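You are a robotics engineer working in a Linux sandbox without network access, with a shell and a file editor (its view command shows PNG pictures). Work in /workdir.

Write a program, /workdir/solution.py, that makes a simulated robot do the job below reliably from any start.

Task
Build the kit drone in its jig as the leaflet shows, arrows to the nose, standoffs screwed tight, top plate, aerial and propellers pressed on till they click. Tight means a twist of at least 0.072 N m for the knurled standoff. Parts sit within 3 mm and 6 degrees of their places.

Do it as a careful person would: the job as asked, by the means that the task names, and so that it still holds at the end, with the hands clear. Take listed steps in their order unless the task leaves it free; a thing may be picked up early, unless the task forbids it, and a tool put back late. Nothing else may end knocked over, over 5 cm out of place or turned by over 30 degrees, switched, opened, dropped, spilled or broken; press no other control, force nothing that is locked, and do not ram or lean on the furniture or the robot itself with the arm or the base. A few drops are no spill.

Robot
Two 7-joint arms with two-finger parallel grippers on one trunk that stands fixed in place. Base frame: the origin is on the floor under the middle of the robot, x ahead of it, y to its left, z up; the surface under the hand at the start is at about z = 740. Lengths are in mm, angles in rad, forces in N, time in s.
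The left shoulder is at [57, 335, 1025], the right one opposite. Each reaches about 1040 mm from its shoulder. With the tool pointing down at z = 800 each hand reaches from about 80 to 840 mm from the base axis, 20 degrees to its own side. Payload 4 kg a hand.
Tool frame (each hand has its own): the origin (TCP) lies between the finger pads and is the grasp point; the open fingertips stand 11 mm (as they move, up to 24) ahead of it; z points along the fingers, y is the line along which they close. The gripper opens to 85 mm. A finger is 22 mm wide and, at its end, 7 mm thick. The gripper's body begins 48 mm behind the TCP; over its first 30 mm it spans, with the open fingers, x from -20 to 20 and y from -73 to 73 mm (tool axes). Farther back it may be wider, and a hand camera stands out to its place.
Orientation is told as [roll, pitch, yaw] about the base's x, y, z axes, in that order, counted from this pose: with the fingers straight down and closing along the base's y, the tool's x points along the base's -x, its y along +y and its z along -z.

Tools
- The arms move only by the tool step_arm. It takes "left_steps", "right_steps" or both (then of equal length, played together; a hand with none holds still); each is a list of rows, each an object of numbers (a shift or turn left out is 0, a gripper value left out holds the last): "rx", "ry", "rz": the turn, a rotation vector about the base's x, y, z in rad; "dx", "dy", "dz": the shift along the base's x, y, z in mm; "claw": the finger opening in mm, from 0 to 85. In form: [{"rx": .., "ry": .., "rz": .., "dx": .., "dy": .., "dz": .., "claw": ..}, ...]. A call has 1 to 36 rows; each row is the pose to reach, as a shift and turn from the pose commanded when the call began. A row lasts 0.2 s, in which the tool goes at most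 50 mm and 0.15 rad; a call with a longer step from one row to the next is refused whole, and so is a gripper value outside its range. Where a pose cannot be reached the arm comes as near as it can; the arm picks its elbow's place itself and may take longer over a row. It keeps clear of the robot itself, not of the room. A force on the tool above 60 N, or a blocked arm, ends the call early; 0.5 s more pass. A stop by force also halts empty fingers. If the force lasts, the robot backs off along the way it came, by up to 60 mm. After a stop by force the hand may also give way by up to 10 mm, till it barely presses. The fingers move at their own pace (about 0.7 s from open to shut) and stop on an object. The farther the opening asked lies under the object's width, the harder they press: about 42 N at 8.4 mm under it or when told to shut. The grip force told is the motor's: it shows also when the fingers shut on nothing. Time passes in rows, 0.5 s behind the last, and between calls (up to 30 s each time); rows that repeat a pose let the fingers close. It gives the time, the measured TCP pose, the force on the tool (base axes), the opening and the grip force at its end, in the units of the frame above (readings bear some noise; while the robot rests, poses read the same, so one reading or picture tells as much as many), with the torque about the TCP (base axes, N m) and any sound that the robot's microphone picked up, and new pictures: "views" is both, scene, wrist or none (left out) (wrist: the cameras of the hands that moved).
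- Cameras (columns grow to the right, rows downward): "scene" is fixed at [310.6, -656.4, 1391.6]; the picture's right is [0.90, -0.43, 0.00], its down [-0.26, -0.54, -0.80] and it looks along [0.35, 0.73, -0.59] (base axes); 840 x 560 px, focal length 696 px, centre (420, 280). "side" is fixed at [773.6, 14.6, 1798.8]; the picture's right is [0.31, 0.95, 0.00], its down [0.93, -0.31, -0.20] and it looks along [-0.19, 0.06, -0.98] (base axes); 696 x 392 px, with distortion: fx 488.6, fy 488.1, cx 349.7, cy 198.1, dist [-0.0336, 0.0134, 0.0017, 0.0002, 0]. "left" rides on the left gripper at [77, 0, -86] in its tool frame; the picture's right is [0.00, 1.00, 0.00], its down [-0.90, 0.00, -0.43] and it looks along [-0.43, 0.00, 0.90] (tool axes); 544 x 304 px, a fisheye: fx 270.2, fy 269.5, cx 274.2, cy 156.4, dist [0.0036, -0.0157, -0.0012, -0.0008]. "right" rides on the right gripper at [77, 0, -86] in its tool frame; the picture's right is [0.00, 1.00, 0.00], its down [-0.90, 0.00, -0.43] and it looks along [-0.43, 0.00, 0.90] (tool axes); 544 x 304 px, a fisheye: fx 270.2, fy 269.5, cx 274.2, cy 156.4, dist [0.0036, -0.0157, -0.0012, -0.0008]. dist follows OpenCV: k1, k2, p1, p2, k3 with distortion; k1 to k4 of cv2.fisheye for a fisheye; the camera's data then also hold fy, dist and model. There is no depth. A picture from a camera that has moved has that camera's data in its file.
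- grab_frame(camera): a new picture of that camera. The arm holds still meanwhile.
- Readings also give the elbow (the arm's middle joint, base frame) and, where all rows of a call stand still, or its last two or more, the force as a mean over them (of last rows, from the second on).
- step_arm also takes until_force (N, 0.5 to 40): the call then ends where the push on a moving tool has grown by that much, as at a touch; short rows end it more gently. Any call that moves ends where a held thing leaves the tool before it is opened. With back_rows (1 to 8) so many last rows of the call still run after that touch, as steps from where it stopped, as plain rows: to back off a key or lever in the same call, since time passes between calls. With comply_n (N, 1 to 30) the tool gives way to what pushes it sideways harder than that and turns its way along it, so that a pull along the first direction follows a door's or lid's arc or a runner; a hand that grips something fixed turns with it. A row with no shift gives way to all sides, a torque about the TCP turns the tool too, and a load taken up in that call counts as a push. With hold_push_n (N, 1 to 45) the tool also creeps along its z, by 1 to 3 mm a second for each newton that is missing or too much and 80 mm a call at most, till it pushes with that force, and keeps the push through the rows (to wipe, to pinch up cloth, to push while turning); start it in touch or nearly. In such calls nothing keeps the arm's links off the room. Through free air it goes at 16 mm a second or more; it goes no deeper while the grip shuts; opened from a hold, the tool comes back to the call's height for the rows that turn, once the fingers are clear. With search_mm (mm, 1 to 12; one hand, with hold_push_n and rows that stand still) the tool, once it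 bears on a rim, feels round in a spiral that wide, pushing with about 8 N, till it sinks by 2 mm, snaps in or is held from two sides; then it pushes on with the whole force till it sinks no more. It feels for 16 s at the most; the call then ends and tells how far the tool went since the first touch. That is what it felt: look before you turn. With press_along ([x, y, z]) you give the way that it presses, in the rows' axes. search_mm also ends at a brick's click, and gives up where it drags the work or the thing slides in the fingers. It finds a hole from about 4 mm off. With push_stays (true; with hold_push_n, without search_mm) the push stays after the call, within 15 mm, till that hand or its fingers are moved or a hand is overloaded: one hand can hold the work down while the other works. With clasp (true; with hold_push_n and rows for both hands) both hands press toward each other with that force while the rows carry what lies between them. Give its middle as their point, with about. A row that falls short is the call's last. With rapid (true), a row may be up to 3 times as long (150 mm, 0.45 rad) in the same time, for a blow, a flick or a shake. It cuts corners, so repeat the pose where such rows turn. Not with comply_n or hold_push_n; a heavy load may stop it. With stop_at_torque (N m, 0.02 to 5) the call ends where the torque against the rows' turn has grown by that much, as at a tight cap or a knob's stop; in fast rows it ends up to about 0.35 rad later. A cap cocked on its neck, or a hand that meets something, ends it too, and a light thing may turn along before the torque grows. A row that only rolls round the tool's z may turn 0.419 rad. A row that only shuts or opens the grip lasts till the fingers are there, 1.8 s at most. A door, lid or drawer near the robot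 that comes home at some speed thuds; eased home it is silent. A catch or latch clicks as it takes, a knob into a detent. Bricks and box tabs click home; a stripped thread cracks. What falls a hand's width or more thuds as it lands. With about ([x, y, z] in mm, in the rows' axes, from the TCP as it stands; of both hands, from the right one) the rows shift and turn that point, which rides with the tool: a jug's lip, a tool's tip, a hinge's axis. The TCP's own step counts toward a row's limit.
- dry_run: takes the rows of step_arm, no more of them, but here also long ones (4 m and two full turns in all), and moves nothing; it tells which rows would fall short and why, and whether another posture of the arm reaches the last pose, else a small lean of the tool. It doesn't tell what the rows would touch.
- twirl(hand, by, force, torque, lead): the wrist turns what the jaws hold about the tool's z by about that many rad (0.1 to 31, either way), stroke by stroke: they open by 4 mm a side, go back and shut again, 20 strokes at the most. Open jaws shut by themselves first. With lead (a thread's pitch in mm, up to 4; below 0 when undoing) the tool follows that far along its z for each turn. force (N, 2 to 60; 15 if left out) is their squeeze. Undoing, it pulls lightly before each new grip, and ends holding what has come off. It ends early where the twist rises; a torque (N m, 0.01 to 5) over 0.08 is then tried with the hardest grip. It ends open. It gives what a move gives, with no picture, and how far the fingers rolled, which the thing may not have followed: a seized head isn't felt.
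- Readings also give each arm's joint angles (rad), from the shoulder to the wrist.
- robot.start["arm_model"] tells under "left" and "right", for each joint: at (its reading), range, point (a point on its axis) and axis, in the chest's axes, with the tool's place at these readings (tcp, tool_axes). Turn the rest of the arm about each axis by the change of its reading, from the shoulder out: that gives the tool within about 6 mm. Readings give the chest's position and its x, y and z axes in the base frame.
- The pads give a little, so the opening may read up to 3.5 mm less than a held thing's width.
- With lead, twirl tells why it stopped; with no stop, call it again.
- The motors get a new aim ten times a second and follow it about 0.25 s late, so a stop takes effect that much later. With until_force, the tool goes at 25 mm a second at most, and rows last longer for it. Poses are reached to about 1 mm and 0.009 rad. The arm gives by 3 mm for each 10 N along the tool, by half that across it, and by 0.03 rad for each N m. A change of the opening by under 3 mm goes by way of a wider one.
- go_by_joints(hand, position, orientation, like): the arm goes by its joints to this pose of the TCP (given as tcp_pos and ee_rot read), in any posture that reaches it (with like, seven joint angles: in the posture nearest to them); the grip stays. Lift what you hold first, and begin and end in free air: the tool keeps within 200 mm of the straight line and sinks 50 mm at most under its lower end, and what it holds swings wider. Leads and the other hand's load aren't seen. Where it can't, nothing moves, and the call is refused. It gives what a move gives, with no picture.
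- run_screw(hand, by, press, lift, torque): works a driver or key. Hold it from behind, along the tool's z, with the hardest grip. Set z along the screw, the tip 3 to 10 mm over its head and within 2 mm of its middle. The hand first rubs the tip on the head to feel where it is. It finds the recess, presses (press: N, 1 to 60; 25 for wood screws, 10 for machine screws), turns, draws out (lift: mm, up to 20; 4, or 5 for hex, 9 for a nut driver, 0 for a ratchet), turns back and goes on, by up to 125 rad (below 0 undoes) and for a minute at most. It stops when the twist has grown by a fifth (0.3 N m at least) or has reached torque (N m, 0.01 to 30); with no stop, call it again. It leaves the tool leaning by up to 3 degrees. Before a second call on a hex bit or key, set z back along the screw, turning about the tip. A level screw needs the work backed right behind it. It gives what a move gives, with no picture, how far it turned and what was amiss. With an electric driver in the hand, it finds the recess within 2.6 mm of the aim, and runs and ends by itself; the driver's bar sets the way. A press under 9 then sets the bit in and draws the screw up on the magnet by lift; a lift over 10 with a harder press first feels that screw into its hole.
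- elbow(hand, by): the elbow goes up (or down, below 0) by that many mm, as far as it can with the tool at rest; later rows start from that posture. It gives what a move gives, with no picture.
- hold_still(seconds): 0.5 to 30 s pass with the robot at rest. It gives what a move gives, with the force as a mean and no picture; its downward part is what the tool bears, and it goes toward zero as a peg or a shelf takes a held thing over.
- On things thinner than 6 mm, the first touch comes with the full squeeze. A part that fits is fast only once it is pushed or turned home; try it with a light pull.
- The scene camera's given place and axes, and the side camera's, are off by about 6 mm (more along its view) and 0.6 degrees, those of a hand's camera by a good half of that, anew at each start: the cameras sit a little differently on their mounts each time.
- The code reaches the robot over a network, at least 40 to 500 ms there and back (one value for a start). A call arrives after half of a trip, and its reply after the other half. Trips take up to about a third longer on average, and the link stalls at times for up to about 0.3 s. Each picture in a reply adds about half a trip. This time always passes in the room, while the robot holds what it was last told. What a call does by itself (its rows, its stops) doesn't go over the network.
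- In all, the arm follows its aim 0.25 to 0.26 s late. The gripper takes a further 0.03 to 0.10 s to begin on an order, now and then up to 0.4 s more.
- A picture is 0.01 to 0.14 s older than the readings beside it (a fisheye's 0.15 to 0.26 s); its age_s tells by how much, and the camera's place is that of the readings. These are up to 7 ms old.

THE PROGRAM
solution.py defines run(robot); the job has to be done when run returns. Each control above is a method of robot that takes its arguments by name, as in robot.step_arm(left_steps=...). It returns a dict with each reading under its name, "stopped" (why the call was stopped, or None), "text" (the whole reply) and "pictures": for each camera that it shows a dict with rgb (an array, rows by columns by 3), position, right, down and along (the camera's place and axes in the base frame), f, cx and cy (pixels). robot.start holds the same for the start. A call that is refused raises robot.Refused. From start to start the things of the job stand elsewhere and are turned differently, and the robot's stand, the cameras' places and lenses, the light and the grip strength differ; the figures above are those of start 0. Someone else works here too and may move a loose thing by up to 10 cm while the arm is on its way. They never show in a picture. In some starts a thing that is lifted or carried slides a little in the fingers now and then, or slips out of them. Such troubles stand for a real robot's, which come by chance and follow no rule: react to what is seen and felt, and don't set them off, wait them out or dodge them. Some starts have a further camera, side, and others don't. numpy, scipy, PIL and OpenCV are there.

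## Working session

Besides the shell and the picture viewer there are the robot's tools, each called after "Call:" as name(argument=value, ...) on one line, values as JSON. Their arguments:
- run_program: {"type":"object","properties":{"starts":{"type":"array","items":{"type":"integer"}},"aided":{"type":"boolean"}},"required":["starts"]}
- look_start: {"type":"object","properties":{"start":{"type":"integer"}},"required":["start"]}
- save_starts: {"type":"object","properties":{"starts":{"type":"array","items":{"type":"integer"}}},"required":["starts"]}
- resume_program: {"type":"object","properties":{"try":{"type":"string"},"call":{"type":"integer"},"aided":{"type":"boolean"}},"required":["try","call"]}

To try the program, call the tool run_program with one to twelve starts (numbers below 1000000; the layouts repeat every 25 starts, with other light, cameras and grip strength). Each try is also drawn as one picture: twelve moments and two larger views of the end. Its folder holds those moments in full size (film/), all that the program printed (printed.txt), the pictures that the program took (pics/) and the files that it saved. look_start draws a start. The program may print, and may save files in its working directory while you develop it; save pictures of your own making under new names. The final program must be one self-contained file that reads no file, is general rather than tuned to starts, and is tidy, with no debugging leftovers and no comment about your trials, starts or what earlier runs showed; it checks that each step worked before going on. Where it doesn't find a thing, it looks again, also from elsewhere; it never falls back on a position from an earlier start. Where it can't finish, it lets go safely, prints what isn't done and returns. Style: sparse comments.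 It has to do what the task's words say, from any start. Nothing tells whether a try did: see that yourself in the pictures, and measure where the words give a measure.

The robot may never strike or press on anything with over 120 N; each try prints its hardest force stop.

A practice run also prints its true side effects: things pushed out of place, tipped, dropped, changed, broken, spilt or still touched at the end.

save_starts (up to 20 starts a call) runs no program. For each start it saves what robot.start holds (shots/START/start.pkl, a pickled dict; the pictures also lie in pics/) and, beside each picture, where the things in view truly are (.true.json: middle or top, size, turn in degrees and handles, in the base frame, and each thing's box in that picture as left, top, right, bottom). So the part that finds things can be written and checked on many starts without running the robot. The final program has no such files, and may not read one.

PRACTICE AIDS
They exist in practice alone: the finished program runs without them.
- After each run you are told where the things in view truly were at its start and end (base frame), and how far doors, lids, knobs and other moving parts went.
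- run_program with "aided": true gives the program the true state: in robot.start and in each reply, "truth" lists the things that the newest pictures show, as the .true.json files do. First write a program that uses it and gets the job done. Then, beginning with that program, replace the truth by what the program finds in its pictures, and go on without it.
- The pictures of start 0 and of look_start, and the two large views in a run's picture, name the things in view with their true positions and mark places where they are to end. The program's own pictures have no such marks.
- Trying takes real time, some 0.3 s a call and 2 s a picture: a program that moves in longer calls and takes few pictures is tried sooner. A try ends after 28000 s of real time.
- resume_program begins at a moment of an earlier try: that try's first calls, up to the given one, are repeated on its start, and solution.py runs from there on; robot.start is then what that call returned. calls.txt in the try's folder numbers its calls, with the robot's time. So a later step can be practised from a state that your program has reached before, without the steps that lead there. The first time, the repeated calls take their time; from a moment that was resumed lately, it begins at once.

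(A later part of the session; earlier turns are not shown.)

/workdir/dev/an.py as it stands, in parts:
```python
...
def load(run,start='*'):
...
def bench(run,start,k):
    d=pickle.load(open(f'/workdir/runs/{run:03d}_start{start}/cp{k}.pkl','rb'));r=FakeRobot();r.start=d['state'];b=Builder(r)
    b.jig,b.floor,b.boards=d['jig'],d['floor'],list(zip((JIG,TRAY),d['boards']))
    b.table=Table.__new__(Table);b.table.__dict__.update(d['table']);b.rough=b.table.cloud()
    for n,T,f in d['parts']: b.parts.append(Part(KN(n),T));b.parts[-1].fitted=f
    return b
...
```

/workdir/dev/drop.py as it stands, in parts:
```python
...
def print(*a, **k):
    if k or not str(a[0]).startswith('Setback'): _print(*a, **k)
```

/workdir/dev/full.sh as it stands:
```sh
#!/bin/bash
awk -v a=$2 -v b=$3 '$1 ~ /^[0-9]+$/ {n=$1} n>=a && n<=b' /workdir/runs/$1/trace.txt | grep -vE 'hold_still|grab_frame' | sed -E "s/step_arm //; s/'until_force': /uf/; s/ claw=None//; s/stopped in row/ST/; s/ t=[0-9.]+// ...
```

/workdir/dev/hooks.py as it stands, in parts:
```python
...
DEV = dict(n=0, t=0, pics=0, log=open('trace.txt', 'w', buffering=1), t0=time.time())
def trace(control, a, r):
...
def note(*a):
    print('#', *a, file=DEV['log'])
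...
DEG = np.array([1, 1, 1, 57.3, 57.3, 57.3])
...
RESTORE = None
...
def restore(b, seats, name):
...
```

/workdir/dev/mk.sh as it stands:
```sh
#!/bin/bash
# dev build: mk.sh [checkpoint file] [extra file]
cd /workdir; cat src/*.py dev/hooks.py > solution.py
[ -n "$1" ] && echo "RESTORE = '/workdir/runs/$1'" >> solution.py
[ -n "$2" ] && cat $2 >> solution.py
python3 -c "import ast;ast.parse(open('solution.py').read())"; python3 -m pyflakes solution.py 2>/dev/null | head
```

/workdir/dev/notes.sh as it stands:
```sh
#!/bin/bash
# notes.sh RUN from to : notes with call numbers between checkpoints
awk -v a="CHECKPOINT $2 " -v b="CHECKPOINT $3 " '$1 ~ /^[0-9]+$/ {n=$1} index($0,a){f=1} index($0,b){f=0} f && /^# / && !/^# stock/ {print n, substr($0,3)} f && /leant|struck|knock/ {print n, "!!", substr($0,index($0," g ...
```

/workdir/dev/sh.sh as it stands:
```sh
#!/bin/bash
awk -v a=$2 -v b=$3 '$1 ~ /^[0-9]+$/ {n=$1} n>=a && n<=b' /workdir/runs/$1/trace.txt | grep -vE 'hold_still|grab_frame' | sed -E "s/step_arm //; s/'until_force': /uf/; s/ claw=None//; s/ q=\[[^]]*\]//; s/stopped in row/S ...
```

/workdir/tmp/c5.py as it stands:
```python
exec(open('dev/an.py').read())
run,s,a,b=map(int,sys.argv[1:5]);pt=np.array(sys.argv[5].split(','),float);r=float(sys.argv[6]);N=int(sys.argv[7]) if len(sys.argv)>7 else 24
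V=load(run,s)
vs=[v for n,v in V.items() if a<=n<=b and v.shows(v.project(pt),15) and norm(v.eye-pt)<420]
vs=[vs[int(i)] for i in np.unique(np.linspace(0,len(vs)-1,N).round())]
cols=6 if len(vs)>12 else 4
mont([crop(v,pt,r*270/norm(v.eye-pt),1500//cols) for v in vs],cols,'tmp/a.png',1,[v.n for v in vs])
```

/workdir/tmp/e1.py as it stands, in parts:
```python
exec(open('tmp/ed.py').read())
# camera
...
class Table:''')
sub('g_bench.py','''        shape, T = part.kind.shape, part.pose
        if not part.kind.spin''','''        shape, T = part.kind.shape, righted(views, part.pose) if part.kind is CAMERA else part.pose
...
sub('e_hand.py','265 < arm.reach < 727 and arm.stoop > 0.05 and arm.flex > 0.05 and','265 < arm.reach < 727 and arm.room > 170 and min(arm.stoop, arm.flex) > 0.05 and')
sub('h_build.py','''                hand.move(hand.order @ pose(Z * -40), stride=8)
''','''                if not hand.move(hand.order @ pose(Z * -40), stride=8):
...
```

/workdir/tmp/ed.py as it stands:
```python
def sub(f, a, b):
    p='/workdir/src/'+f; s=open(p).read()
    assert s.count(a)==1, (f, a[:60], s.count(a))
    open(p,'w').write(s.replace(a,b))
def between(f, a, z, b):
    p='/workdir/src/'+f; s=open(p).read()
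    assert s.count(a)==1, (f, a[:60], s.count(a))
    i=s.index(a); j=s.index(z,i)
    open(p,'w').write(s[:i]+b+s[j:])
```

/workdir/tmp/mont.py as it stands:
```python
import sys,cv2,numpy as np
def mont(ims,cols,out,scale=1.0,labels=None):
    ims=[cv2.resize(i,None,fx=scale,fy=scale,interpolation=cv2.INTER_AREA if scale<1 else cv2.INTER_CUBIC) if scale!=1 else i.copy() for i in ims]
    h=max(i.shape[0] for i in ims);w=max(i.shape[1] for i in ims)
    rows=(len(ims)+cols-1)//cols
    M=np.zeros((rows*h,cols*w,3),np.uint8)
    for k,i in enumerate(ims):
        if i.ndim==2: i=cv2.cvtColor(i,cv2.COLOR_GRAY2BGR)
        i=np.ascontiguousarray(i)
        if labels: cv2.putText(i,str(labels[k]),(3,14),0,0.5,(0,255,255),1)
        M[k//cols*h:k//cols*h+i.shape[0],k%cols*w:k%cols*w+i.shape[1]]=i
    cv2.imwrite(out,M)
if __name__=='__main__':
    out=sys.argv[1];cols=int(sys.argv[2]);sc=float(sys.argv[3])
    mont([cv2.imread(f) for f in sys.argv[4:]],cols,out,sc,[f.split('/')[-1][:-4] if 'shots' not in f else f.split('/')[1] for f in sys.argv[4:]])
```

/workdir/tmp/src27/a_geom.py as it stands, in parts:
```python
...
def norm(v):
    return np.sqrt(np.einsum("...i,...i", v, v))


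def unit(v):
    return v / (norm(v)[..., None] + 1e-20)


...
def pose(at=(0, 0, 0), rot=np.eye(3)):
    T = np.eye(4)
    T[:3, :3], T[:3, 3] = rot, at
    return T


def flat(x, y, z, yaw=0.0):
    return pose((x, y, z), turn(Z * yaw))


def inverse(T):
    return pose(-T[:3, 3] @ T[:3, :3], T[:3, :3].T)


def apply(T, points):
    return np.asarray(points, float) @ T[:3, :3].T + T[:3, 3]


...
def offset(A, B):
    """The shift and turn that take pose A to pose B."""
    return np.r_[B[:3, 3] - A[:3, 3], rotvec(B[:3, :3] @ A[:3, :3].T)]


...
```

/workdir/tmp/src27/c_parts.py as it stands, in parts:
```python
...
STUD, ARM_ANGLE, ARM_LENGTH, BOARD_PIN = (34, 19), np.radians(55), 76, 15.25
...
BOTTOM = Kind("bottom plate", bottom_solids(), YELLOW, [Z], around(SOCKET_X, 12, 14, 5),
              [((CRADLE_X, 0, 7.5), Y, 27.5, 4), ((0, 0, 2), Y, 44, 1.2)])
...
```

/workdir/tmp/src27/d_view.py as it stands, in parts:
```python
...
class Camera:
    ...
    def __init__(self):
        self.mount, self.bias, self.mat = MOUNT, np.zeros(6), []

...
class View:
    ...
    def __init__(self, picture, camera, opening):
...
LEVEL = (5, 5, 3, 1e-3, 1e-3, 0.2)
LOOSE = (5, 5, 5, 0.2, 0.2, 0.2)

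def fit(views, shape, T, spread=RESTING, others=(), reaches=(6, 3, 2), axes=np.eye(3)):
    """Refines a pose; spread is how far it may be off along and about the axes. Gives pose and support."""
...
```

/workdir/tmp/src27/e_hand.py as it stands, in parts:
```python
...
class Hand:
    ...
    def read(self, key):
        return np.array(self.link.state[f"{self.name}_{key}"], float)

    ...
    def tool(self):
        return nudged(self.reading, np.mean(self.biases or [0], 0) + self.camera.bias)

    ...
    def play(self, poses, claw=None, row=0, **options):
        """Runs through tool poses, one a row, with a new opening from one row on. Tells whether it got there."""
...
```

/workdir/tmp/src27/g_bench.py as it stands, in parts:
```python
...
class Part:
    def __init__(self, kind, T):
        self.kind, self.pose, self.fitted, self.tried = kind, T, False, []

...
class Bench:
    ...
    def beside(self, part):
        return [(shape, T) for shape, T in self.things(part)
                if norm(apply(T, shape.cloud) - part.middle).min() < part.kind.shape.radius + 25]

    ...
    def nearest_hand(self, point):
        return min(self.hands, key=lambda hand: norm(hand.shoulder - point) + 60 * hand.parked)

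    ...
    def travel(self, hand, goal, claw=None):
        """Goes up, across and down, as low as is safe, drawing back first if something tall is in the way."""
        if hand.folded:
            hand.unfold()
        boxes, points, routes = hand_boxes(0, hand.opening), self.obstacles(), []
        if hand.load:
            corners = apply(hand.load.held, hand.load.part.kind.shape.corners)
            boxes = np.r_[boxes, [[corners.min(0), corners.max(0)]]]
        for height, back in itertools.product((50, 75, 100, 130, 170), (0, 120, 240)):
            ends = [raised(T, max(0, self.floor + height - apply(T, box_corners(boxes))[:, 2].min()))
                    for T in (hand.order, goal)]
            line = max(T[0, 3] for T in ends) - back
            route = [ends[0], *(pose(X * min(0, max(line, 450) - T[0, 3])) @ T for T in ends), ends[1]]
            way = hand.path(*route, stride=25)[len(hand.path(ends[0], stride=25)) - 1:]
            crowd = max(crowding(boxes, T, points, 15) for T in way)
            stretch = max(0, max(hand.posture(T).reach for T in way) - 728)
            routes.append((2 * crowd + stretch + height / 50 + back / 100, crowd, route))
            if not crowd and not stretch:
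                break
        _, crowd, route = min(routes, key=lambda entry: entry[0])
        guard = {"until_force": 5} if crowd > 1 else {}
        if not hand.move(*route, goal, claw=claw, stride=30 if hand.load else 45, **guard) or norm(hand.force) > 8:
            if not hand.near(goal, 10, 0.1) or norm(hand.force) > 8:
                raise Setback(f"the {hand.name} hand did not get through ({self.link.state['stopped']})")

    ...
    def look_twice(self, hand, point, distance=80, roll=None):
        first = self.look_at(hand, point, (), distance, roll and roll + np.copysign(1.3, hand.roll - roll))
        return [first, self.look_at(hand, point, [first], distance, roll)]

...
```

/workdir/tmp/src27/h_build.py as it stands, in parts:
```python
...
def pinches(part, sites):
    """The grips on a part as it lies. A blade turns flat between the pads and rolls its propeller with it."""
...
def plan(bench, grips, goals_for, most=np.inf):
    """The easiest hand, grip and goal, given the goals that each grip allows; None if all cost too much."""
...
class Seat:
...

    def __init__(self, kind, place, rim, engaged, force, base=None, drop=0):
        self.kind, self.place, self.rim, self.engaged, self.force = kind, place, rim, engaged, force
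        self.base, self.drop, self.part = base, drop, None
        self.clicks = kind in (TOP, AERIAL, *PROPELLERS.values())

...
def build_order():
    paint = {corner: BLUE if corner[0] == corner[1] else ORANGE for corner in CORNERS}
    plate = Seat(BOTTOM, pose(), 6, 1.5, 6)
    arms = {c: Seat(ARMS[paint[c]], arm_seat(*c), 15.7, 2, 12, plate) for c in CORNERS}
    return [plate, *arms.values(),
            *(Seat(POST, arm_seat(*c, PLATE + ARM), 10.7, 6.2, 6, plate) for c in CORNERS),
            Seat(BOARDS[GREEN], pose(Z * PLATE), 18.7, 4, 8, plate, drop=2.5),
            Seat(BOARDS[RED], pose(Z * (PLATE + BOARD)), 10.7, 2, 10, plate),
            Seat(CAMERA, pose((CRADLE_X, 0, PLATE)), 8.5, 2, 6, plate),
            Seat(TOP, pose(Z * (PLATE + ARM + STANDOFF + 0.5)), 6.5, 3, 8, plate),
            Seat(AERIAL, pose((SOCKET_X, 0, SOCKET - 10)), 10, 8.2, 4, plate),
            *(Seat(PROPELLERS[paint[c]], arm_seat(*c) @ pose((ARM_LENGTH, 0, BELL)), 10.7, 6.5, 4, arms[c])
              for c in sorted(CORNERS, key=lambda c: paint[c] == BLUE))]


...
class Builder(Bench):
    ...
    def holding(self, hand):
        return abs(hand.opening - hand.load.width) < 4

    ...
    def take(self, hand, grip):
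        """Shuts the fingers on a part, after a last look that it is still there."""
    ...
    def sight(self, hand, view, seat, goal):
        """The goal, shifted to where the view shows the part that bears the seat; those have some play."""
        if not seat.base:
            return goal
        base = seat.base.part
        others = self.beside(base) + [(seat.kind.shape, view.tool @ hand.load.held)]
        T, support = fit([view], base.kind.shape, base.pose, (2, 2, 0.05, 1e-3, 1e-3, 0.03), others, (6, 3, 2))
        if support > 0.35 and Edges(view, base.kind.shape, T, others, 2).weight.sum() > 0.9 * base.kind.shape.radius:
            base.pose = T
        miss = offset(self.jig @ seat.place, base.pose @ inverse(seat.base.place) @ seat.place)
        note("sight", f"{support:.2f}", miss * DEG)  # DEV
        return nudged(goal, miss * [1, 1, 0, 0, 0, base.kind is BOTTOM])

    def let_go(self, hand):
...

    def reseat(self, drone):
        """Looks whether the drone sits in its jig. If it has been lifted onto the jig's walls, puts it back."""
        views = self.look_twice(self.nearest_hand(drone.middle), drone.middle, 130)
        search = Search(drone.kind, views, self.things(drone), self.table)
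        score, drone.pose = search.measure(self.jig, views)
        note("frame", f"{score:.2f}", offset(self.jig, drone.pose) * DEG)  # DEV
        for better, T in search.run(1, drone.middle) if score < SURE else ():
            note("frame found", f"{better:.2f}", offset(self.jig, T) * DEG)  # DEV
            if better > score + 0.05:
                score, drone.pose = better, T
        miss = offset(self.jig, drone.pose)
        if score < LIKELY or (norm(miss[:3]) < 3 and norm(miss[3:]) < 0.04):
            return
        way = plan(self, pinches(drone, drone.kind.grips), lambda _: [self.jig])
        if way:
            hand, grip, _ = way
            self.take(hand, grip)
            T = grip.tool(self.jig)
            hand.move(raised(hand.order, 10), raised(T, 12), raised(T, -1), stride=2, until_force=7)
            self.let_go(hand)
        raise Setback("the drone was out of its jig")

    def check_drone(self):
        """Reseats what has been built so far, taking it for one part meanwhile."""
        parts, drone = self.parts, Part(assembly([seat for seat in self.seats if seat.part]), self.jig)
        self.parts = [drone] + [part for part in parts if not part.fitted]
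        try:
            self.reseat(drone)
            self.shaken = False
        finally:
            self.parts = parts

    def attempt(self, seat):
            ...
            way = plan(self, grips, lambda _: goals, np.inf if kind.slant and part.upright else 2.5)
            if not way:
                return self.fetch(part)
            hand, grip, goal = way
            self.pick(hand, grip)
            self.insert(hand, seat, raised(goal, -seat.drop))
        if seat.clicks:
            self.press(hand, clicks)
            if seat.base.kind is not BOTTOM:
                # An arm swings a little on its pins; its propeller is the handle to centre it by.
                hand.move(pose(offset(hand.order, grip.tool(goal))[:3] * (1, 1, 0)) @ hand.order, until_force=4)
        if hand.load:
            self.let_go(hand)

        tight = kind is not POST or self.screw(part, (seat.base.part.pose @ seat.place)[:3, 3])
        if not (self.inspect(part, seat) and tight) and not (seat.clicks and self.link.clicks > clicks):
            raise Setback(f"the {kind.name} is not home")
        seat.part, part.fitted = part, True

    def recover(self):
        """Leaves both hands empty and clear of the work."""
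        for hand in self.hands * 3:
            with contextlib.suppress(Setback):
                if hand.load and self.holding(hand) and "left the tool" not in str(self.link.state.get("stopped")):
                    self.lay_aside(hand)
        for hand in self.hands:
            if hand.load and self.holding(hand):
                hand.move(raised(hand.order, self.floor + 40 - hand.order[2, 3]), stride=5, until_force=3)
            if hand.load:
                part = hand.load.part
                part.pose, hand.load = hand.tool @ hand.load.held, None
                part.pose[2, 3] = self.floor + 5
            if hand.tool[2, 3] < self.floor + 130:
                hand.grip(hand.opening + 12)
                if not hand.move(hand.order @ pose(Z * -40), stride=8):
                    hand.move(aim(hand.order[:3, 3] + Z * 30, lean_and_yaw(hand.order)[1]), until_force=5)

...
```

```bash
cd /workdir && cat > tmp/p2.py <<'E'
exec(open('dev/an.py').read())
run=int(sys.argv[1])
for s in map(int,sys.argv[2:]):
    b=bench(run,s,17);V=load(run,s);seats=build_order();n=0;k=0;print('start',s)
    for l in open(f'runs/{run:03d}_start{s}/trace.txt'):
        if l[0].isdigit(): n=int(l.split()[0])
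        elif l.startswith('# CHECK'): k=int(l.split()[2])
        elif l.startswith('# inspect') and 4<=k<=15:
            vs=[V[m] for m in V if m<=n][-2:];th=[(x.kind.shape,b.jig@x.place) for x in seats[:k+1]];out=[]
            for i,st in enumerate(seats[:5]):
                G=b.jig@st.place;T,sc=fit(vs,st.kind.shape,G,(2,2,.05,1e-3,1e-3,.05),th[:i]+th[i+1:],(6,3,2));o=offset(G,T)*DEG
                out.append(f'({o[0]:4.1f} {o[1]:4.1f}){o[5]:5.1f}')
            print(k,n,*out)
E
python3 tmp/p2.py 27 407 414 420
```

```text
start 407
4 260 ( 0.3 -0.1) -0.3 (-0.5 -0.2) -0.5 (-0.3  0.3)  0.2 ( 0.1  0.1)  0.6 ( 0.2 -0.2)  0.2
5 307 ( 0.0  0.1)  0.4 ( 0.4 -0.6) -2.1 (-0.3  0.2)  0.6 ( 0.2  0.4)  0.5 (-0.1  0.6)  0.1
6 353 (-0.0 -0.1)  0.4 ( 0.3 -0.7) -2.0 (-0.6 -1.0) -1.4 ( 0.1 -0.3)  1.3 (-0.2  0.5)  0.2
7 399 (-0.4  0.0)  0.4 ( 0.2 -0.7) -2.2 (-0.5 -1.0) -0.8 (-0.3 -0.2)  2.2 (-0.3  0.1)  0.8
8 445 (-0.4 -0.1)  0.5 ( 0.1 -0.8) -2.0 (-0.9 -1.0) -1.3 (-0.3 -0.3)  2.0 (-0.2 -0.1)  0.8
9 474 (-0.4 -0.2)  0.1 (-0.1 -0.8) -2.2 (-0.8 -1.1) -1.3 (-0.2 -0.7)  1.8 ( 0.0 -0.2)  0.6
10 504 (-0.4  0.2)  0.2 ( 0.0 -0.5) -2.2 (-0.8 -0.8) -1.2 (-0.3 -0.3)  1.8 (-0.2  0.1)  0.6
11 534 (-0.4  0.3)  0.1 ( 0.1 -0.3) -2.3 (-0.5 -0.4) -1.2 (-0.2  0.0)  1.7 ( 0.1  0.3)  0.6
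12 562 (-0.0 -0.1)  0.2 ( 0.2 -0.4) -2.0 (-0.5 -0.6) -1.4 (-0.3 -0.3)  1.8 ( 0.3 -0.0)  0.6
13 595 ( 0.0  0.5)  0.0 ( 0.5 -0.3) -2.2 (-0.3 -0.4) -1.2 ( 0.1  0.0)  1.8 ( 0.4  0.1)  0.8
14 624 (-0.4 -0.1)  0.4 (-0.4 -0.6) -1.9 (-0.9 -0.6) -1.2 (-0.6 -0.7)  2.2 (-0.2  0.0)  0.8
15 653 (-0.4 -0.5) -0.0 ( 0.2 -0.9) -2.7 (-0.7 -0.7) -1.6 (-0.8 -1.0)  1.7 (-0.0 -0.7)  0.2
start 414
4 240 (-0.1 -0.1)  0.2 (-0.0 -0.4) -0.2 (-0.4  0.1) -1.1 (-0.1 -0.1)  0.3 (-0.2  0.4) -0.4
5 286 (-0.5 -0.0)  0.3 (-0.2 -0.6)  0.5 (-0.7 -0.5) -1.2 (-0.2 -0.2)  0.8 (-0.4  0.5) -0.7
6 338 (-0.2  0.3) -0.2 (-0.2  0.1)  0.2 (-0.7 -0.2) -3.1 (-0.3 -1.0)  1.4 (-0.3  0.3) -0.5
7 384 (-0.5 -0.2)  0.3 ( 0.1 -0.8) -0.3 (-0.7 -0.9) -2.7 (-0.1 -0.6)  0.9 (-0.6  0.7) -0.6
8 430 (-0.3 -0.1)  0.3 (-0.1 -0.5)  0.3 (-0.5 -0.9) -2.7 ( 0.1 -0.5)  0.8 (-0.6 -0.1) -0.9
9 462 (-0.2 -0.1)  0.2 ( 0.4 -0.4)  0.4 (-0.2 -0.9) -2.5 ( 0.0 -0.1)  0.8 (-0.7 -0.1) -1.0
10 490 ( 0.1 -0.3)  0.1 ( 0.6 -0.6)  0.2 ( 0.0 -1.0) -2.5 ( 0.5 -0.5)  0.7 (-0.2 -0.2) -1.1
11 539 (-0.3 -0.2)  0.3 (-0.3 -0.5)  0.6 (-0.5 -0.7) -2.3 ( 0.2 -0.6)  0.9 (-0.7  0.0) -1.1
12 568 ( 0.7 -0.2)  0.2 ( 1.1 -0.8)  0.0 ( 0.3 -0.9) -2.8 ( 1.0 -0.5)  0.7 ( 0.2 -0.2) -0.9
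13 601 ( 0.5  0.1)  0.3 ( 0.9 -0.5)  0.4 ( 0.3 -0.8) -2.3 ( 0.9 -0.3)  0.9 ( 0.2 -0.0) -0.7
14 631 (-0.3 -0.2)  0.6 (-0.4 -0.7)  0.8 (-0.7 -0.9) -2.3 ( 0.3  0.2) -0.4 (-0.9  0.2) -1.1
15 661 (-0.2 -0.3) -0.2 ( 0.3 -0.6) -0.2 (-0.1 -0.7) -2.8 (-0.3 -0.9)  0.7 (-0.4 -0.6) -1.3
start 420
4 261 ( 0.6  0.3) -0.1 ( 0.7 -0.2)  0.3 ( 0.4 -0.2)  0.5 ( 0.4 -0.3)  0.4 ( 1.3  0.4)  0.0
5 315 ( 0.1  0.2)  0.1 (-0.0 -0.2) -1.9 ( 0.5  0.6)  0.9 (-0.3 -0.1)  1.0 ( 0.2  0.4) -0.7
6 366 (-0.3 -0.1) -0.4 (-0.5 -0.0) -2.4 (-0.9  0.5) -1.3 (-0.7 -0.6)  1.8 (-0.3 -0.0) -0.2
7 420 ( 0.6  0.3) -0.3 ( 0.7 -0.3) -3.1 ( 0.2  0.4) -1.4 ( 0.3  0.3)  0.7 ( 0.3 -0.2)  0.3
8 604 (-0.1  0.1)  0.1 (-0.2 -0.4) -2.2 (-0.6  0.4) -0.8 (-0.4  0.4)  1.4 ( 0.1 -0.0)  0.5
9 631 ( 0.3 -0.4)  0.0 ( 0.3 -0.8) -2.3 (-0.3 -0.2) -0.8 ( 0.2  0.0)  1.0 ( 0.6 -0.9)  0.6
10 659 ( 0.6 -0.4)  0.0 ( 0.7 -0.7) -2.3 (-0.1 -0.1) -0.8 ( 0.4  0.1)  1.0 ( 0.9 -0.5)  0.7
11 715 ( 0.6 -0.4)  0.1 ( 0.4 -0.9) -1.9 (-0.1 -0.3) -0.9 ( 0.4 -0.2)  1.3 ( 0.9 -0.3)  0.2
12 790 ( 0.7 -0.2) -0.0 ( 0.8 -0.7) -2.3 ( 0.0 -0.1) -0.7 ( 0.4  0.1)  1.1 ( 1.1 -0.4)  0.8
13 824 ( 0.4 -0.6)  0.1 ( 0.4 -1.2) -2.5 (-0.1  0.1) -0.6 ( 0.1 -0.3)  1.2 ( 0.5 -0.5)  0.4
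14 854 ( 0.3 -0.2) -0.0 ( 0.1 -0.5) -2.0 (-0.5 -0.2) -0.7 ( 0.1 -0.0)  1.2 ( 0.3 -0.4)  0.6
15 884 (-0.5 -0.4) -0.1 (-1.1 -0.2) -1.8 (-0.7  0.1) -0.8 (-1.0 -0.2)  1.2 (-0.2 -0.7)  0.4
```

```bash
cd /workdir && grep 'CHECKPOINT [5-9] ' runs/027_start414/trace.txt; dev/sh.sh 027_start414 304 333 230 | cut -c1-230 | tail -14; cat > tmp/x1.py <<'E'

def angles(b, hand):
    seats = b.seats; vs = b.look_twice(hand, b.jig[:3, 3] + (-20, 30, 10), 110)
    th = [(x.kind.shape, b.jig @ x.place) for x in seats if x.part]; out = []
    for i, st in enumerate(seats[:5]):
        G = b.jig @ st.place; T, sc = fit(vs, st.kind.shape, G, (2, 2, .05, 1e-3, 1e-3, .05), th[:i] + th[i + 1:], (6, 3, 2)); o = offset(G, T) * DEG
        st.part.pose = T
        out.append(f'({o[0]:4.1f} {o[1]:4.1f}){o[5]:5.1f}')
    print(*out, [(t['centre'][:2], t['yaw']) for t in b.link.state.get('truth', []) if 'standoff' in t['name'] and t['centre'][2] > 770])
def run(robot):
    b = Builder(robot); restore(b, b.seats, RESTORE)
    seat = b.seats[2]; part = seat.part
    angles(b, b.hands[0])
    for most in (5, 9, 14):
        hand, grip, goal = plan(b, pinches(part, [((ARM_LENGTH, 0, 12), Y, 25.2, 6)]), lambda _: [b.jig @ seat.place])
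        b.take(hand, grip)
        way = unit(offset(grip.take, grip.tool(goal))[:3] * (1, 1, 0)); p0 = hand.tool[:3, 3]
        for k in range(10):
            hand.play([pose(way * 1.2) @ hand.order])
            print('  ', k, (hand.tool[:3, 3] - p0) @ way, hand.force, hand.read('torque'))
            if norm(hand.force) > most or (hand.tool[:3, 3] - p0) @ way > 5: break
        hand.play([pose(hand.force * 0.15) @ hand.order])
        b.let_go(hand)
        angles(b, hand)
E
bash dev/mk.sh 027_start414/cp7.pkl tmp/x1.py; sed -n 336,341p runs/027_start414/calls.txt | cut -c1-100
```

```text
# CHECKPOINT 5 call 240 t 520.0
# CHECKPOINT 6 call 286 t 657.7
# CHECKPOINT 7 call 338 t 834.2
# CHECKPOINT 8 call 384 t 978.0
# CHECKPOINT 9 call 430 t 1125.1
322 right n=14 {'stop_at_torque': 0.04} d=[0. 0. 0.] claw=8.5 p=[527.2,39.4,797.1] r=[-0.002,-0.002,1.187] F=[-0.1,-0.9,-0.1] M=[0.02,0.01,-0.01] o=11.7 g=11.4 
323 right n=15 d=[0.03 0.02 0.13] claw=19.0 p=[527.2,39.5,797.3] r=[0.002,-0.003,0.173] F=[-0.3,0.6,-0.6] M=[0.01,0.0,0.0] o=19.0 g=0.0 
324 right n=14 {'stop_at_torque': 0.04} d=[0. 0. 0.] claw=8.5 p=[527.2,38.9,797.3] r=[-0.002,-0.002,1.189] F=[-0.4,0.4,-0.4] M=[0.0,-0.05,0.0] o=11.6 g=11.3 
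325 right n=15 d=[0.01 0.1 0.05] claw=19.0 p=[527.7,39.5,797.0] r=[0.002,-0.001,0.173] F=[-0.4,0.4,-0.2] M=[0.0,-0.01,0.0] o=19.2 g=0.0 
326 right n=14 {'stop_at_torque': 0.04} d=[0. 0. 0.] claw=8.5 p=[527.6,39.7,797.1] r=[0.0,0.0,1.189] F=[-0.3,-1.7,0.8] M=[-0.05,0.01,-0.02] o=11.8 g=11.9 
327 right n=15 d=[-0.12 -0.03 0.12] claw=19.0 p=[527.6,40.1,797.6] r=[-0.002,0.0,0.173] F=[-0.3,0.1,0.2] M=[0.04,0.01,0.02] o=19.1 g=0.1 
328 right n=14 {'stop_at_torque': 0.04} d=[0. 0. 0.] claw=8.5 p=[527.1,39.3,796.8] r=[-0.002,-0.002,1.184] F=[0.0,-1.8,-0.2] M=[-0.07,-0.01,-0.03] o=11.5 g=11.4 
329 right n=15 d=[-0.02 -0.05 0.09] claw=19.0 p=[528.1,38.9,798.2] r=[0.002,0.0,0.176] F=[0.4,-0.3,0.9] M=[-0.02,-0.02,-0.01] o=19.4 g=0.2 
330 right n=14 {'stop_at_torque': 0.04} d=[0. 0. 0.] claw=8.5 p=[527.3,38.9,797.3] r=[-0.005,0.004,-0.722] F=[-0.7,-0.8,0.2] M=[-0.02,-0.03,-0.01] o=11.5 g=11.4 ST 4 : the torque grew by the amount asked; the commanded pose is now
# strokes 7
331 twirl right n=0 {'by': 1.5,'force': 60,'torque': 0.11,'lead': 0.8} p=[527.2,38.8,797.2] r=[-0.005,0.005,-1.201] F=[-0.3,0.3,-0.3] M=[-0.01,-0.03,-0.01] o=18.9 g=0.1 fingers rolled: 0.838 | strokes: 2 | stopped: the twist at th
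# screw 0.11 the twist at the wrist rose to the torque asked for 0.838
332 right n=3 d=[ 0. 0. 35.] p=[526.8,38.7,833.1] r=[-0.005,0.005,-1.201] F=[-0.1,-0.3,0.3] M=[0.02,-0.01,0.02] o=18.9 g=0.1 
333 right n=1 d=[ 0.01 0.43 21.26] claw=85.0 p=[526.4,39.8,853.5] r=[0.0,0.0,-1.114] F=[0.0,-0.7,0.5] M=[-0.02,-0.02,0.02] o=85.3 g=0.0 
336 833.0 s step_arm
337 834.2 s hold_still
338 834.3 s grab_frame
339 838.0 s step_arm
340 839.1 s hold_still
341 839.2 s grab_frame
```

Call:
resume_program(try="027_start414", call=338, aided=true)

```text
start 414: the program ran to its end; ended at 952 s after 75 calls; force stops 0; side effects: none; picture: runs/028_start414/film.png
truly, at the start (base frame, mm): bottom plate middle [725.0, 137.0, 751.0], turned -3.0 degrees; motor arm middle [314.0, 75.0, 756.0], turned -32.0 degrees; motor arm middle [558.0, 180.0, 756.0], turned 60.0 degrees; motor arm middle [737.0, 400.0, 756.0], turned -44.0 degrees; motor arm middle [597.0, 307.0, 756.0], turned 164.0 degrees; motor board middle [424.0, 273.0, 744.0], turned 72.0 degrees; flight controller middle [458.0, 378.0, 744.0], turned 4.0 degrees; flight camera middle [899.0, 262.0, 749.0], turned 59.0 degrees; knurled standoff middle [623.0, -238.0, 762.0], turned -116.0 degrees; knurled standoff middle [460.0, -324.0, 756.0], turned -120.0 degrees; knurled standoff middle [405.0, -29.0, 756.0], turned -92.0 degrees; knurled standoff middle [799.0, -313.0, 756.0], turned 79.0 degrees; top plate middle [733.0, -62.0, 756.0], turned 3.0 degrees; plug-in aerial middle [721.0, -215.0, 784.0], turned -90.0 degrees; push-on propeller middle [515.0, -220.0, 761.0], turned -90.0 degrees; push-on propeller middle [477.0, -220.0, 761.0], turned -90.0 degrees
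truly, at the end (base frame, mm): bottom plate middle [564.0, 21.0, 761.0], turned -90.0 degrees; motor arm middle [505.0, 74.0, 769.0], turned 122.0 degrees; motor arm middle [503.0, -32.0, 769.0], turned -125.0 degrees; motor arm middle [619.0, -32.0, 769.0], turned -54.0 degrees; motor arm middle [618.0, 73.0, 769.0], turned 54.0 degrees; motor board middle [424.0, 273.0, 744.0], turned 72.0 degrees; flight controller middle [458.0, 378.0, 744.0], turned 4.0 degrees; flight camera middle [899.0, 262.0, 749.0], turned 59.0 degrees; knurled standoff middle [527.0, 40.0, 774.0], turned -79.0 degrees; knurled standoff middle [460.0, -324.0, 756.0], turned -120.0 degrees; knurled standoff middle [527.0, 2.0, 774.0], turned -80.0 degrees; knurled standoff middle [799.0, -313.0, 756.0], turned 79.0 degrees; top plate middle [733.0, -62.0, 756.0], turned 3.0 degrees; plug-in aerial middle [721.0, -215.0, 784.0], turned -90.0 degrees; push-on propeller middle [515.0, -220.0, 761.0], turned -90.0 degrees; push-on propeller middle [477.0, -220.0, 761.0], turned -90.0 degrees
(-0.2  0.1) -0.1 (-0.1  0.0)  0.2 (-0.3 -0.3) -3.0 (-0.4 -0.5)  1.4 (-0.3  0.3) -0.6 [([527.0, 40.0], -79.0), ([527.0, 2.0], -80.0)]
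   0 0.6021128882558926 [0.8 0.7 0. ] [-0.02  0.09  0.12]
   1 0.962306882872774 [ 1.1  1.  -0.3] [0.02 0.02 0.16]
   2 2.161163967701234 [ 4.3  1.6 -1. ] [0.   0.   0.31]
   3 2.4030828613402453 [4.3 3.4 0.1] [-0.02  0.02  0.27]
(-0.6 -0.2)  0.5 (-0.2 -0.6)  0.6 (-0.8 -1.0) -2.3 (-0.3 -0.5)  1.2 (-1.0  0.4) -0.8 [([526.0, 39.0], -79.0), ([527.0, 1.0], -79.0)]
   0 0.0 [2.4 2.1 2.1] [ 0.   -0.03  0.12]
   1 0.21632878031342653 [3.6 2.4 1. ] [0.01 0.04 0.11]
   2 0.3574430424629411 [4.4 2.8 0.3] [0.01 0.   0.18]
   3 0.8180449256241338 [ 6.1  2.7 -0.1] [ 0.03 -0.02  0.24]
   4 1.3259170044147426 [5.6 2.3 0.1] [ 0.07 -0.05  0.26]
   5 1.6833600468776835 [8.4 3.5 1.1] [ 0.03 -0.08  0.24]
(-0.5 -0.1)  0.5 ( 0.2 -0.7)  0.2 (-0.9 -0.8) -0.5 (-0.2 -0.2)  1.2 (-0.8  0.6) -0.7 [([526.0, 39.0], -78.0), ([527.0, 1.0], -79.0)]
   0 0.2680232058617566 [ 1.9 -1.7  0.3] [-0.03 -0.01 -0.03]
   1 0.6066774733460828 [ 0.2 -2.3  0.8] [ 0.02  0.03 -0.02]
   2 0.7038664377025018 [ 1.4 -4.3 -0.2] [-0.02 -0.06 -0.06]
   3 0.824599089266449 [-0.3 -5.5 -0.7] [-0.13 -0.11 -0.03]
   4 1.2604423211071807 [-0.5 -7.   0.2] [ 0.    0.01 -0.09]
   5 1.5254513114426025 [-0.9 -7.8 -0.3] [-0.04  0.   -0.15]
   6 1.7669166145704964 [-0.4 -9.8 -0.4] [-0.12  0.06 -0.12]
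   7 2.1762019436773796 [ 0.4 -9.4  0.4] [-0.15  0.07 -0.15]
   8 2.514856211161706 [  1.6 -11.3  -0.1] [-0.16  0.   -0.12]
   9 3.651551665178605 [  1.5 -11.9   0.1] [-0.2  -0.03 -0.11]
(-0.7  0.2)  0.1 (-0.4  0.3)  0.1 (-0.9  0.1) -3.3 (-0.6 -0.3)  1.4 (-1.0  0.5) -0.9 [([527.0, 40.0], -79.0), ([527.0, 2.0], -80.0)]
```

```bash
cd /workdir && cat > tmp/e2.py <<'E'
exec(open('tmp/ed.py').read())
sub('d_view.py','LOOSE = (5','SEATED = (2, 2, 0.05, 1e-3, 1e-3, 0.03)\nLOOSE = (5')
sub('h_build.py','base.pose, (2, 2, 0.05, 1e-3, 1e-3, 0.03), others, (6, 3, 2))','base.pose, SEATED, others)')
between('h_build.py','            if seat.base.kind is not BOTTOM:\n','        if hand.load:\n            self.let_go','')
sub('h_build.py','''    def reseat(self, drone):''','''    def straighten(self, seat):
        """Eases an arm back if its standoff has dragged it round on its pins."""
        arm, plate, motor, goal = seat.part, seat.base.part, X * ARM_LENGTH, self.jig @ seat.place
        for _ in range(3):
            views = self.look_twice(self.nearest_hand(arm.middle), apply(goal, motor / 5), 100)
            for part in (plate, arm):
                part.pose = fit(views, part.kind.shape, part.pose, SEATED, self.beside(part))[0]
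            swung = apply(inverse(plate.pose @ seat.place) @ arm.pose, motor)[1]
            note("swung", f"{swung:.2f}")  # DEV
            way = abs(swung) > 1.8 and plan(self, pinches(arm, [(motor + Z * 12, Y, 25.2, 6)]), lambda _: [goal])
            if not way:
                return
            hand, grip, _ = way
            self.take(hand, grip)
            step = goal @ flat(0, 0, 0, -0.012 * np.sign(swung)) @ inverse(goal)
            for _ in range(12):
                if apply(inverse(goal) @ hand.tool @ grip.held, motor)[1] * swung < 0 or norm(hand.force) > 13:
                    break
                hand.play([step @ hand.order])
            hand.play([hand.tool])
            self.let_go(hand)

    def reseat(self, drone):''')
sub('h_build.py','''        seat.part, part.fitted = part, True
''','''        seat.part, part.fitted = part, True
        if seat.clamps:
            self.straighten(seat.clamps)
''')
sub('h_build.py','base=None, drop=0):','base=None, drop=0, clamps=None):')
sub('h_build.py','self.base, self.drop, self.part = base, drop, None','self.base, self.drop, self.clamps, self.part = base, drop, clamps, None')
sub('h_build.py','10.7, 6.2, 6, plate) for','10.7, 6.2, 6, plate, clamps=arms[c]) for')
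sub('h_build.py','''                if hand.load and self.holding(hand) and "left''','''                if hand.load and hand.load.part.fitted:
                    self.let_go(hand)
                if hand.load and self.holding(hand) and "left''')
sub('g_bench.py','''    def __init__(self, kind, T):
        self.kind, self.pose, self.fitted, self.tried = kind, T, False, []''','''    def __init__(self, kind, T, fitted=False):
        self.kind, self.pose, self.fitted, self.tried = kind, T, fitted, []''')
sub('h_build.py','if seat.part]), self.jig)','if seat.part]), self.jig, True)')
E
python3 tmp/e2.py; dev/notes.sh 027_start423 16 18 | cut -c1-125 | head -60;  dev/notes.sh 027_start410 0 18 | grep -B6 -A3 'get through' | cut -c1-125
```

```text
664 CHECKPOINT 16 call 664 t 1358.4
670 spot blue propeller True 0.86 [ 448.55 -175.05 749.67] yaw=-111.3 tilt=176.1 [ 0.2 -0.18 -0.2 ]
670 plan blue propeller right 6.02 5.39 w=0
673 hover blue propeller 0.75 [ 0.17 -0.09 0. -0.02 0.01 -0.47]
677 taken blue propeller 0.08 0.0 0.0 677
694 spot blue propeller True -0.01 [359.93 -77.17 749.17] yaw=50.7 tilt=61.1 [2.25 0.02 0.14]
697 spot blue propeller True -0.01 [359.67 -77.39 748.98] yaw=50.2 tilt=61.2 [ 1.99 -0.19 -0.05]
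703 spot blue propeller False 0.79 [ 445.78 -173.87 753.46] yaw=-83.0 tilt=178.6 [ 88.1 -96.68 4.43]
703 SETBACK the blue propeller was not where it had been
710 frame 0.69 [ 0.64 -0.23 -0.12 0.02 -0.05 -0.18]
717 spot blue propeller True 0.86 [ 447.35 -175.85 750.6 ] yaw=-116.5 tilt=177.3 [ 1.57 -1.98 -2.86]
717 plan blue propeller right 6.58 5.39 w=0
720 hover blue propeller 0.77 [ 0.07 -0.15 -0. -0.02 0. 0.51]
724 taken blue propeller 0.10 0.0 0.0 724
741 spot blue propeller True -0.01 [360. -80.32 747.13] yaw=55.9 tilt=67.2 [ 1.48 -3.02 -0.66]
744 spot blue propeller True -0.01 [360.07 -79.94 749. ] yaw=55.1 tilt=62.7 [ 1.55 -2.63 1.22]
750 spot blue propeller False 0.80 [ 443.6 -173.4 754.56] yaw=116.6 tilt=179.6 [ 85.08 -96.09 6.77]
750 SETBACK the blue propeller was not where it had been
757 frame 0.69 [ 0.5 -0.16 0.3 0.01 -0.04 -0.19]
764 spot blue propeller True 0.85 [ 445.72 -176.48 750.2 ] yaw=-55.6 tilt=178.5 [ 2.12 -3.09 -4.36]
764 plan blue propeller right 6.71 5.39 w=0
767 hover blue propeller 0.79 [-0.08 0.08 -0.01 -0.01 -0. 0.23]
771 taken blue propeller 0.18 0.0 0.2 771
788 spot blue propeller True -0.01 [360.42 -79.18 748.96] yaw=58.7 tilt=60.4 [ 0.91 -1.72 0.65]
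791 spot blue propeller True -0.01 [358.87 -78.45 749.81] yaw=48.8 tilt=61.4 [-0.64 -0.99 1.5 ]
797 spot blue propeller False 0.79 [ 445.53 -172.46 756.63] yaw=-52.8 tilt=177.9 [ 86.02 -95. 8.32]
797 SETBACK the blue propeller was not where it had been
804 frame 0.69 [ 0.59 -0.27 -0.16 0. -0.02 -0.19]
869 spot blue propeller True 0.81 [ 447.93 -176.65 749.69] yaw=117.5 tilt=179.3 [-0.35 -0.19 -0.89]
869 plan blue propeller right 15.10 15.00 w=40.332569621338905
872 hover blue propeller 0.74 [ 0.02 -0.05 -0.02 -0. -0. 0.08]
877 taken blue propeller 0.29 40.3 15.1 877
877 SETBACK the fingers did not close well on the blue propeller
886 frame 0.69 [ 0.66 -0.33 0.28 -0. 0. -0.25]
893 spot blue propeller True 0.82 [ 448.29 -175.1 749.87] yaw=89.3 tilt=179.3 [ 0.2 1.48 -0.22]
893 plan blue propeller right 16.99 16.57 w=13.59382850473105
896 hover blue propeller 0.81 [ 0.07 -0.03 -0. -0.01 0. -0.15]
901 taken blue propeller 0.84 13.6 0.3 901
901 SETBACK the fingers did not close well on the blue propeller
910 frame 0.69 [ 0.72 -0.43 0.24 -0.02 -0.02 -0.25]
917 spot blue propeller True 0.81 [ 448.25 -175.1 749.77] yaw=62.8 tilt=179.2 [-0.01 0.05 -0.27]
917 plan blue propeller right 17.42 16.97 w=13.595008615394988
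920 hover blue propeller 0.85 [-0.27 -0.06 -0. 0. 0.01 -0.09]
925 taken blue propeller 0.84 13.6 0.1 925
925 SETBACK the fingers did not close well on the blue propeller
934 frame 0.69 [ 0.54 -0.32 0.1 -0. -0. -0.29]
1000 spot blue propeller True 0.82 [ 447.43 -175.06 750.05] yaw=117.5 tilt=179.5 [ 0.19 -0.04 0.26]
1000 plan blue propeller right 15.38 15.06 w=14.51428601272471
1003 hover blue propeller 0.82 [-0.08 -0.09 -0.01 -0.01 0. -0.1 ]
1007 taken blue propeller 0.81 14.5 13.4 1007
1019 plan blue propeller right 0.07 0.00 w=13.7
1025 spot blue propeller True 0.86 [ 591.3 -170.15 756.12] yaw=89.7 tilt=0.0 [0.02 0.13 0.57]
1025 plan blue propeller right 0.08 0.00 w=13.7
1028 hover blue propeller 0.89 [-0.04 -0.25 -0. -0. -0. 0.01]
1032 taken blue propeller 0.79 13.7 14.3 1032
1036 hold blue propeller 0.67 False 1036
1036 sight 0.56 [ 0.73 -1.01 -0.03 0. -0.03 0.04]
1038 peck blue propeller [0 0] [-0.12 0.37 0.31] [0.4 0.1 0. ] snap
1048 inspect blue propeller 0.65 [ 0.47 -0.14 0.12 -0.03 0.01 -0.39]
1048 CHECKPOINT 17 call 1048 t 2049.3
772 hover blue propeller 0.79 [ 0.25 -0.19 0.01 0.01 -0. -0.02]
776 taken blue propeller 0.24 0.0 2.7 776
794 spot blue propeller True 0.78 [ 396.24 -108.9 748.06] yaw=20.5 tilt=95.6 [-0.43 4.59 -1.29]
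794 plan blue propeller left 2.82 2.28 w=0
798 hover blue propeller 0.68 [-0.19 0.03 -0. -0.01 -0. 0.06]
802 taken blue propeller 0.27 0.0 1.5 802
814 SETBACK the left hand did not get through (None)
821 frame 0.69 [-0.18 -0.03 0.15 -0.07 0.05 0.17]
827 spot blue propeller True 0.86 [ 656.82 -363.84 745.61] yaw=101.2 tilt=0.0 [-0.33 0.1 0.33]
827 plan blue propeller right 2.42 2.24 w=0
```

```bash
cd /workdir && dev/notes.sh 027_start423 17 18 | cut -c1-125 | head -20; dev/sh.sh 027_start423 671 679 150; dev/full.sh 027_start410 799 817 330 | tail -8; grep -h 'taken.* 0\.0 ' runs/02[1-7]*/trace.txt | awk '{printf "%s/%s ", $5,$7}'; python3 tmp/c5.py 27 423 670 771 448,-175,745 60 12
```

```text
1048 CHECKPOINT 17 call 1048 t 2049.3
1054 spot blue propeller True 0.76 [ 352.04 -229.58 748.17] yaw=19.0 tilt=98.3 [ 0.95 -60.24 -24.35]
1054 plan blue propeller right 3.44 3.02 w=0
1057 hover blue propeller 0.69 [-0.08 0.25 -0.01 0.05 -0. -0.03]
1061 taken blue propeller 0.29 0.0 1.4 1061
1078 spot blue propeller True 0.84 [ 352.85 -133.39 739.47] yaw=48.7 tilt=0.0 [ 2.31 -1.99 -8.42]
1078 plan blue propeller left 0.14 0.00 w=13.7
1082 hover blue propeller 0.81 [-0.15 0.49 -0.01 -0. -0.01 -0.15]
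1086 taken blue propeller 0.78 13.7 14.2 1086
1090 hold blue propeller 0.76 False 1090
1090 sight 0.62 [ 0.87 0.26 0.49 -0.03 0.01 -0.25]
1092 peck blue propeller [0 0] [-1.42 1.79 9.71] [ 0.1 -0.8 0.3] snap
1095 hold blue propeller 0.81 False 1095
1095 sight 0.67 [-0.65 0.64 0.48 -0.04 0.01 0.01]
1097 peck blue propeller [0 0] [ 0. -0.39 0.61] [-0.2 -0.8 0.4] snap
1107 inspect blue propeller 0.65 [-0.15 0.76 0.15 0.01 -0.02 -0.23]
1113 frame 0.71 [ 0.22 0.26 0.1 -0.09 -0.26 0.02]
671 right n=25 d=[-14.99 42.9 -8.01] claw=22.0 p=[434.5,-132.3,817.7] r=[-0.003,0.149,1.991] F=[0.5,0.4,-0.5] M=[0.03,-0.02,0.01] o=22.3 g=0.0 
# hover blue propeller 0.75 [ 0.17 -0.09 0. -0.02 0.01 -0.47]
674 right n=11 {uf4} d=[ -0.24 0.06 -50.12] p=[432.6,-130.7,766.8] r=[-0.001,0.146,1.993] F=[-0.3,0.8,-0.3] M=[-0.04,0.04,-0.01] o=22.3 g=0.0 
675 right n=2 d=[0. 0. 0.] claw=0.0 p=[432.9,-130.8,767.0] r=[-0.001,0.154,1.986] F=[0.4,-0.6,-1.1] M=[0.03,0.0,0.0] o=0.0 g=35.9 
# taken blue propeller 0.08 0.0 0.0 677
678 right n=5 {uf15} d=[ 0. 0. 25.] p=[433.1,-132.2,790.9] r=[-0.002,0.154,1.988] F=[-0.3,-0.5,0.0] M=[-0.01,0.0,0.02] o=0.0 g=36.0 
679 right n=18 d=[-40.57 84.03 -2.35] p=[392.3,-48.2,790.1] r=[0.796,-0.035,1.035] F=[-0.1,-0.1,-0.9] M=[0.01,0.02,-0.02] o=0.0 g=35.5 
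810 left n=2 d=[0. 0. 0.] claw=28.1 p=[350.9,-53.0,771.5] r=[-0.794,0.032,3.124] F=[-0.1,-0.8,0.0] o=28.0 g=0.1 
811 left n=1 d=[-0.16 -3.56 3.51] p=[351.3,-57.1,774.8] r=[-0.794,0.032,3.124] F=[0.3,0.9,-0.3] o=28.0 g=0.1 
812 left n=2 d=[0. 0. 0.] claw=37.0 p=[351.2,-57.5,775.0] r=[-0.794,0.032,3.126] F=[0.0,-0.2,0.0] o=36.6 g=0.0 
813 left n=4 d=[ -1.18 -24.9 24.57] p=[350.4,-82.1,800.6] r=[-0.794,0.032,3.126] F=[-0.2,0.1,0.3] o=36.6 g=0.0 
814 left n=23 {uf5} d=[ 69.94 641.63 199.61] p=[349.5,-83.0,922.3] r=[-0.791,0.033,3.124] F=[-0.6,1.0,0.3] o=36.6 g=0.0 q=[1.302,1.164,0.564,0.635,-0.016,2.051,-0.881] left hand out of reach,approached as far as the arm can: row 4 (row 4: joint 6 at its end (1 is at the shoulder); short by 23.0 mm and 0.0 rad)
# SETBACK the left hand did not get through (None)
815 left n=18 {uf5} d=[ 70.65 642.71 77.41] p=[420.5,560.9,999.0] r=[0.002,0.002,-1.483] F=[-0.6,-0.2,0.0] o=36.6 g=0.1 q=[0.138,0.457,1.054,1.644,-0.412,1.283,-0.667] 
816 right n=11 d=[190.98 430.56 -80.53] p=[612.3,-130.3,920.6] r=[0.003,0.002,-3.035] F=[-0.9,0.0,-1.0] o=84.7 g=0.0 q=[0.335,0.759,-0.024,1.136,0.021,1.246,-0.253] 
0.44/1.3 0.32/1.7 0.01/0.0 0.45/1.8 0.66/1.6 0.25/1.5 0.28/1.9 0.18/1.5 0.14/1.6 0.43/1.7 0.26/1.5 0.12/2.4 0.60/1.6 0.37/1.3 0.10/1.1 0.32/1.3 11.7/602 0.39/1.9 0.17/1.8 0.66/1.4 0.25/1.6 0.19/1.0 0.03/0.0 0.23/1.2 0.15/0.5 0.66/1.9 0.24/2.7 0.27/1.5 0.17/1.6 0.41/1.8 0.23/1.6 0.64/1.7 0.18/1.4 0.08/0.0 0.10/0.0 0.18/0.2 0.29/1.4 
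```

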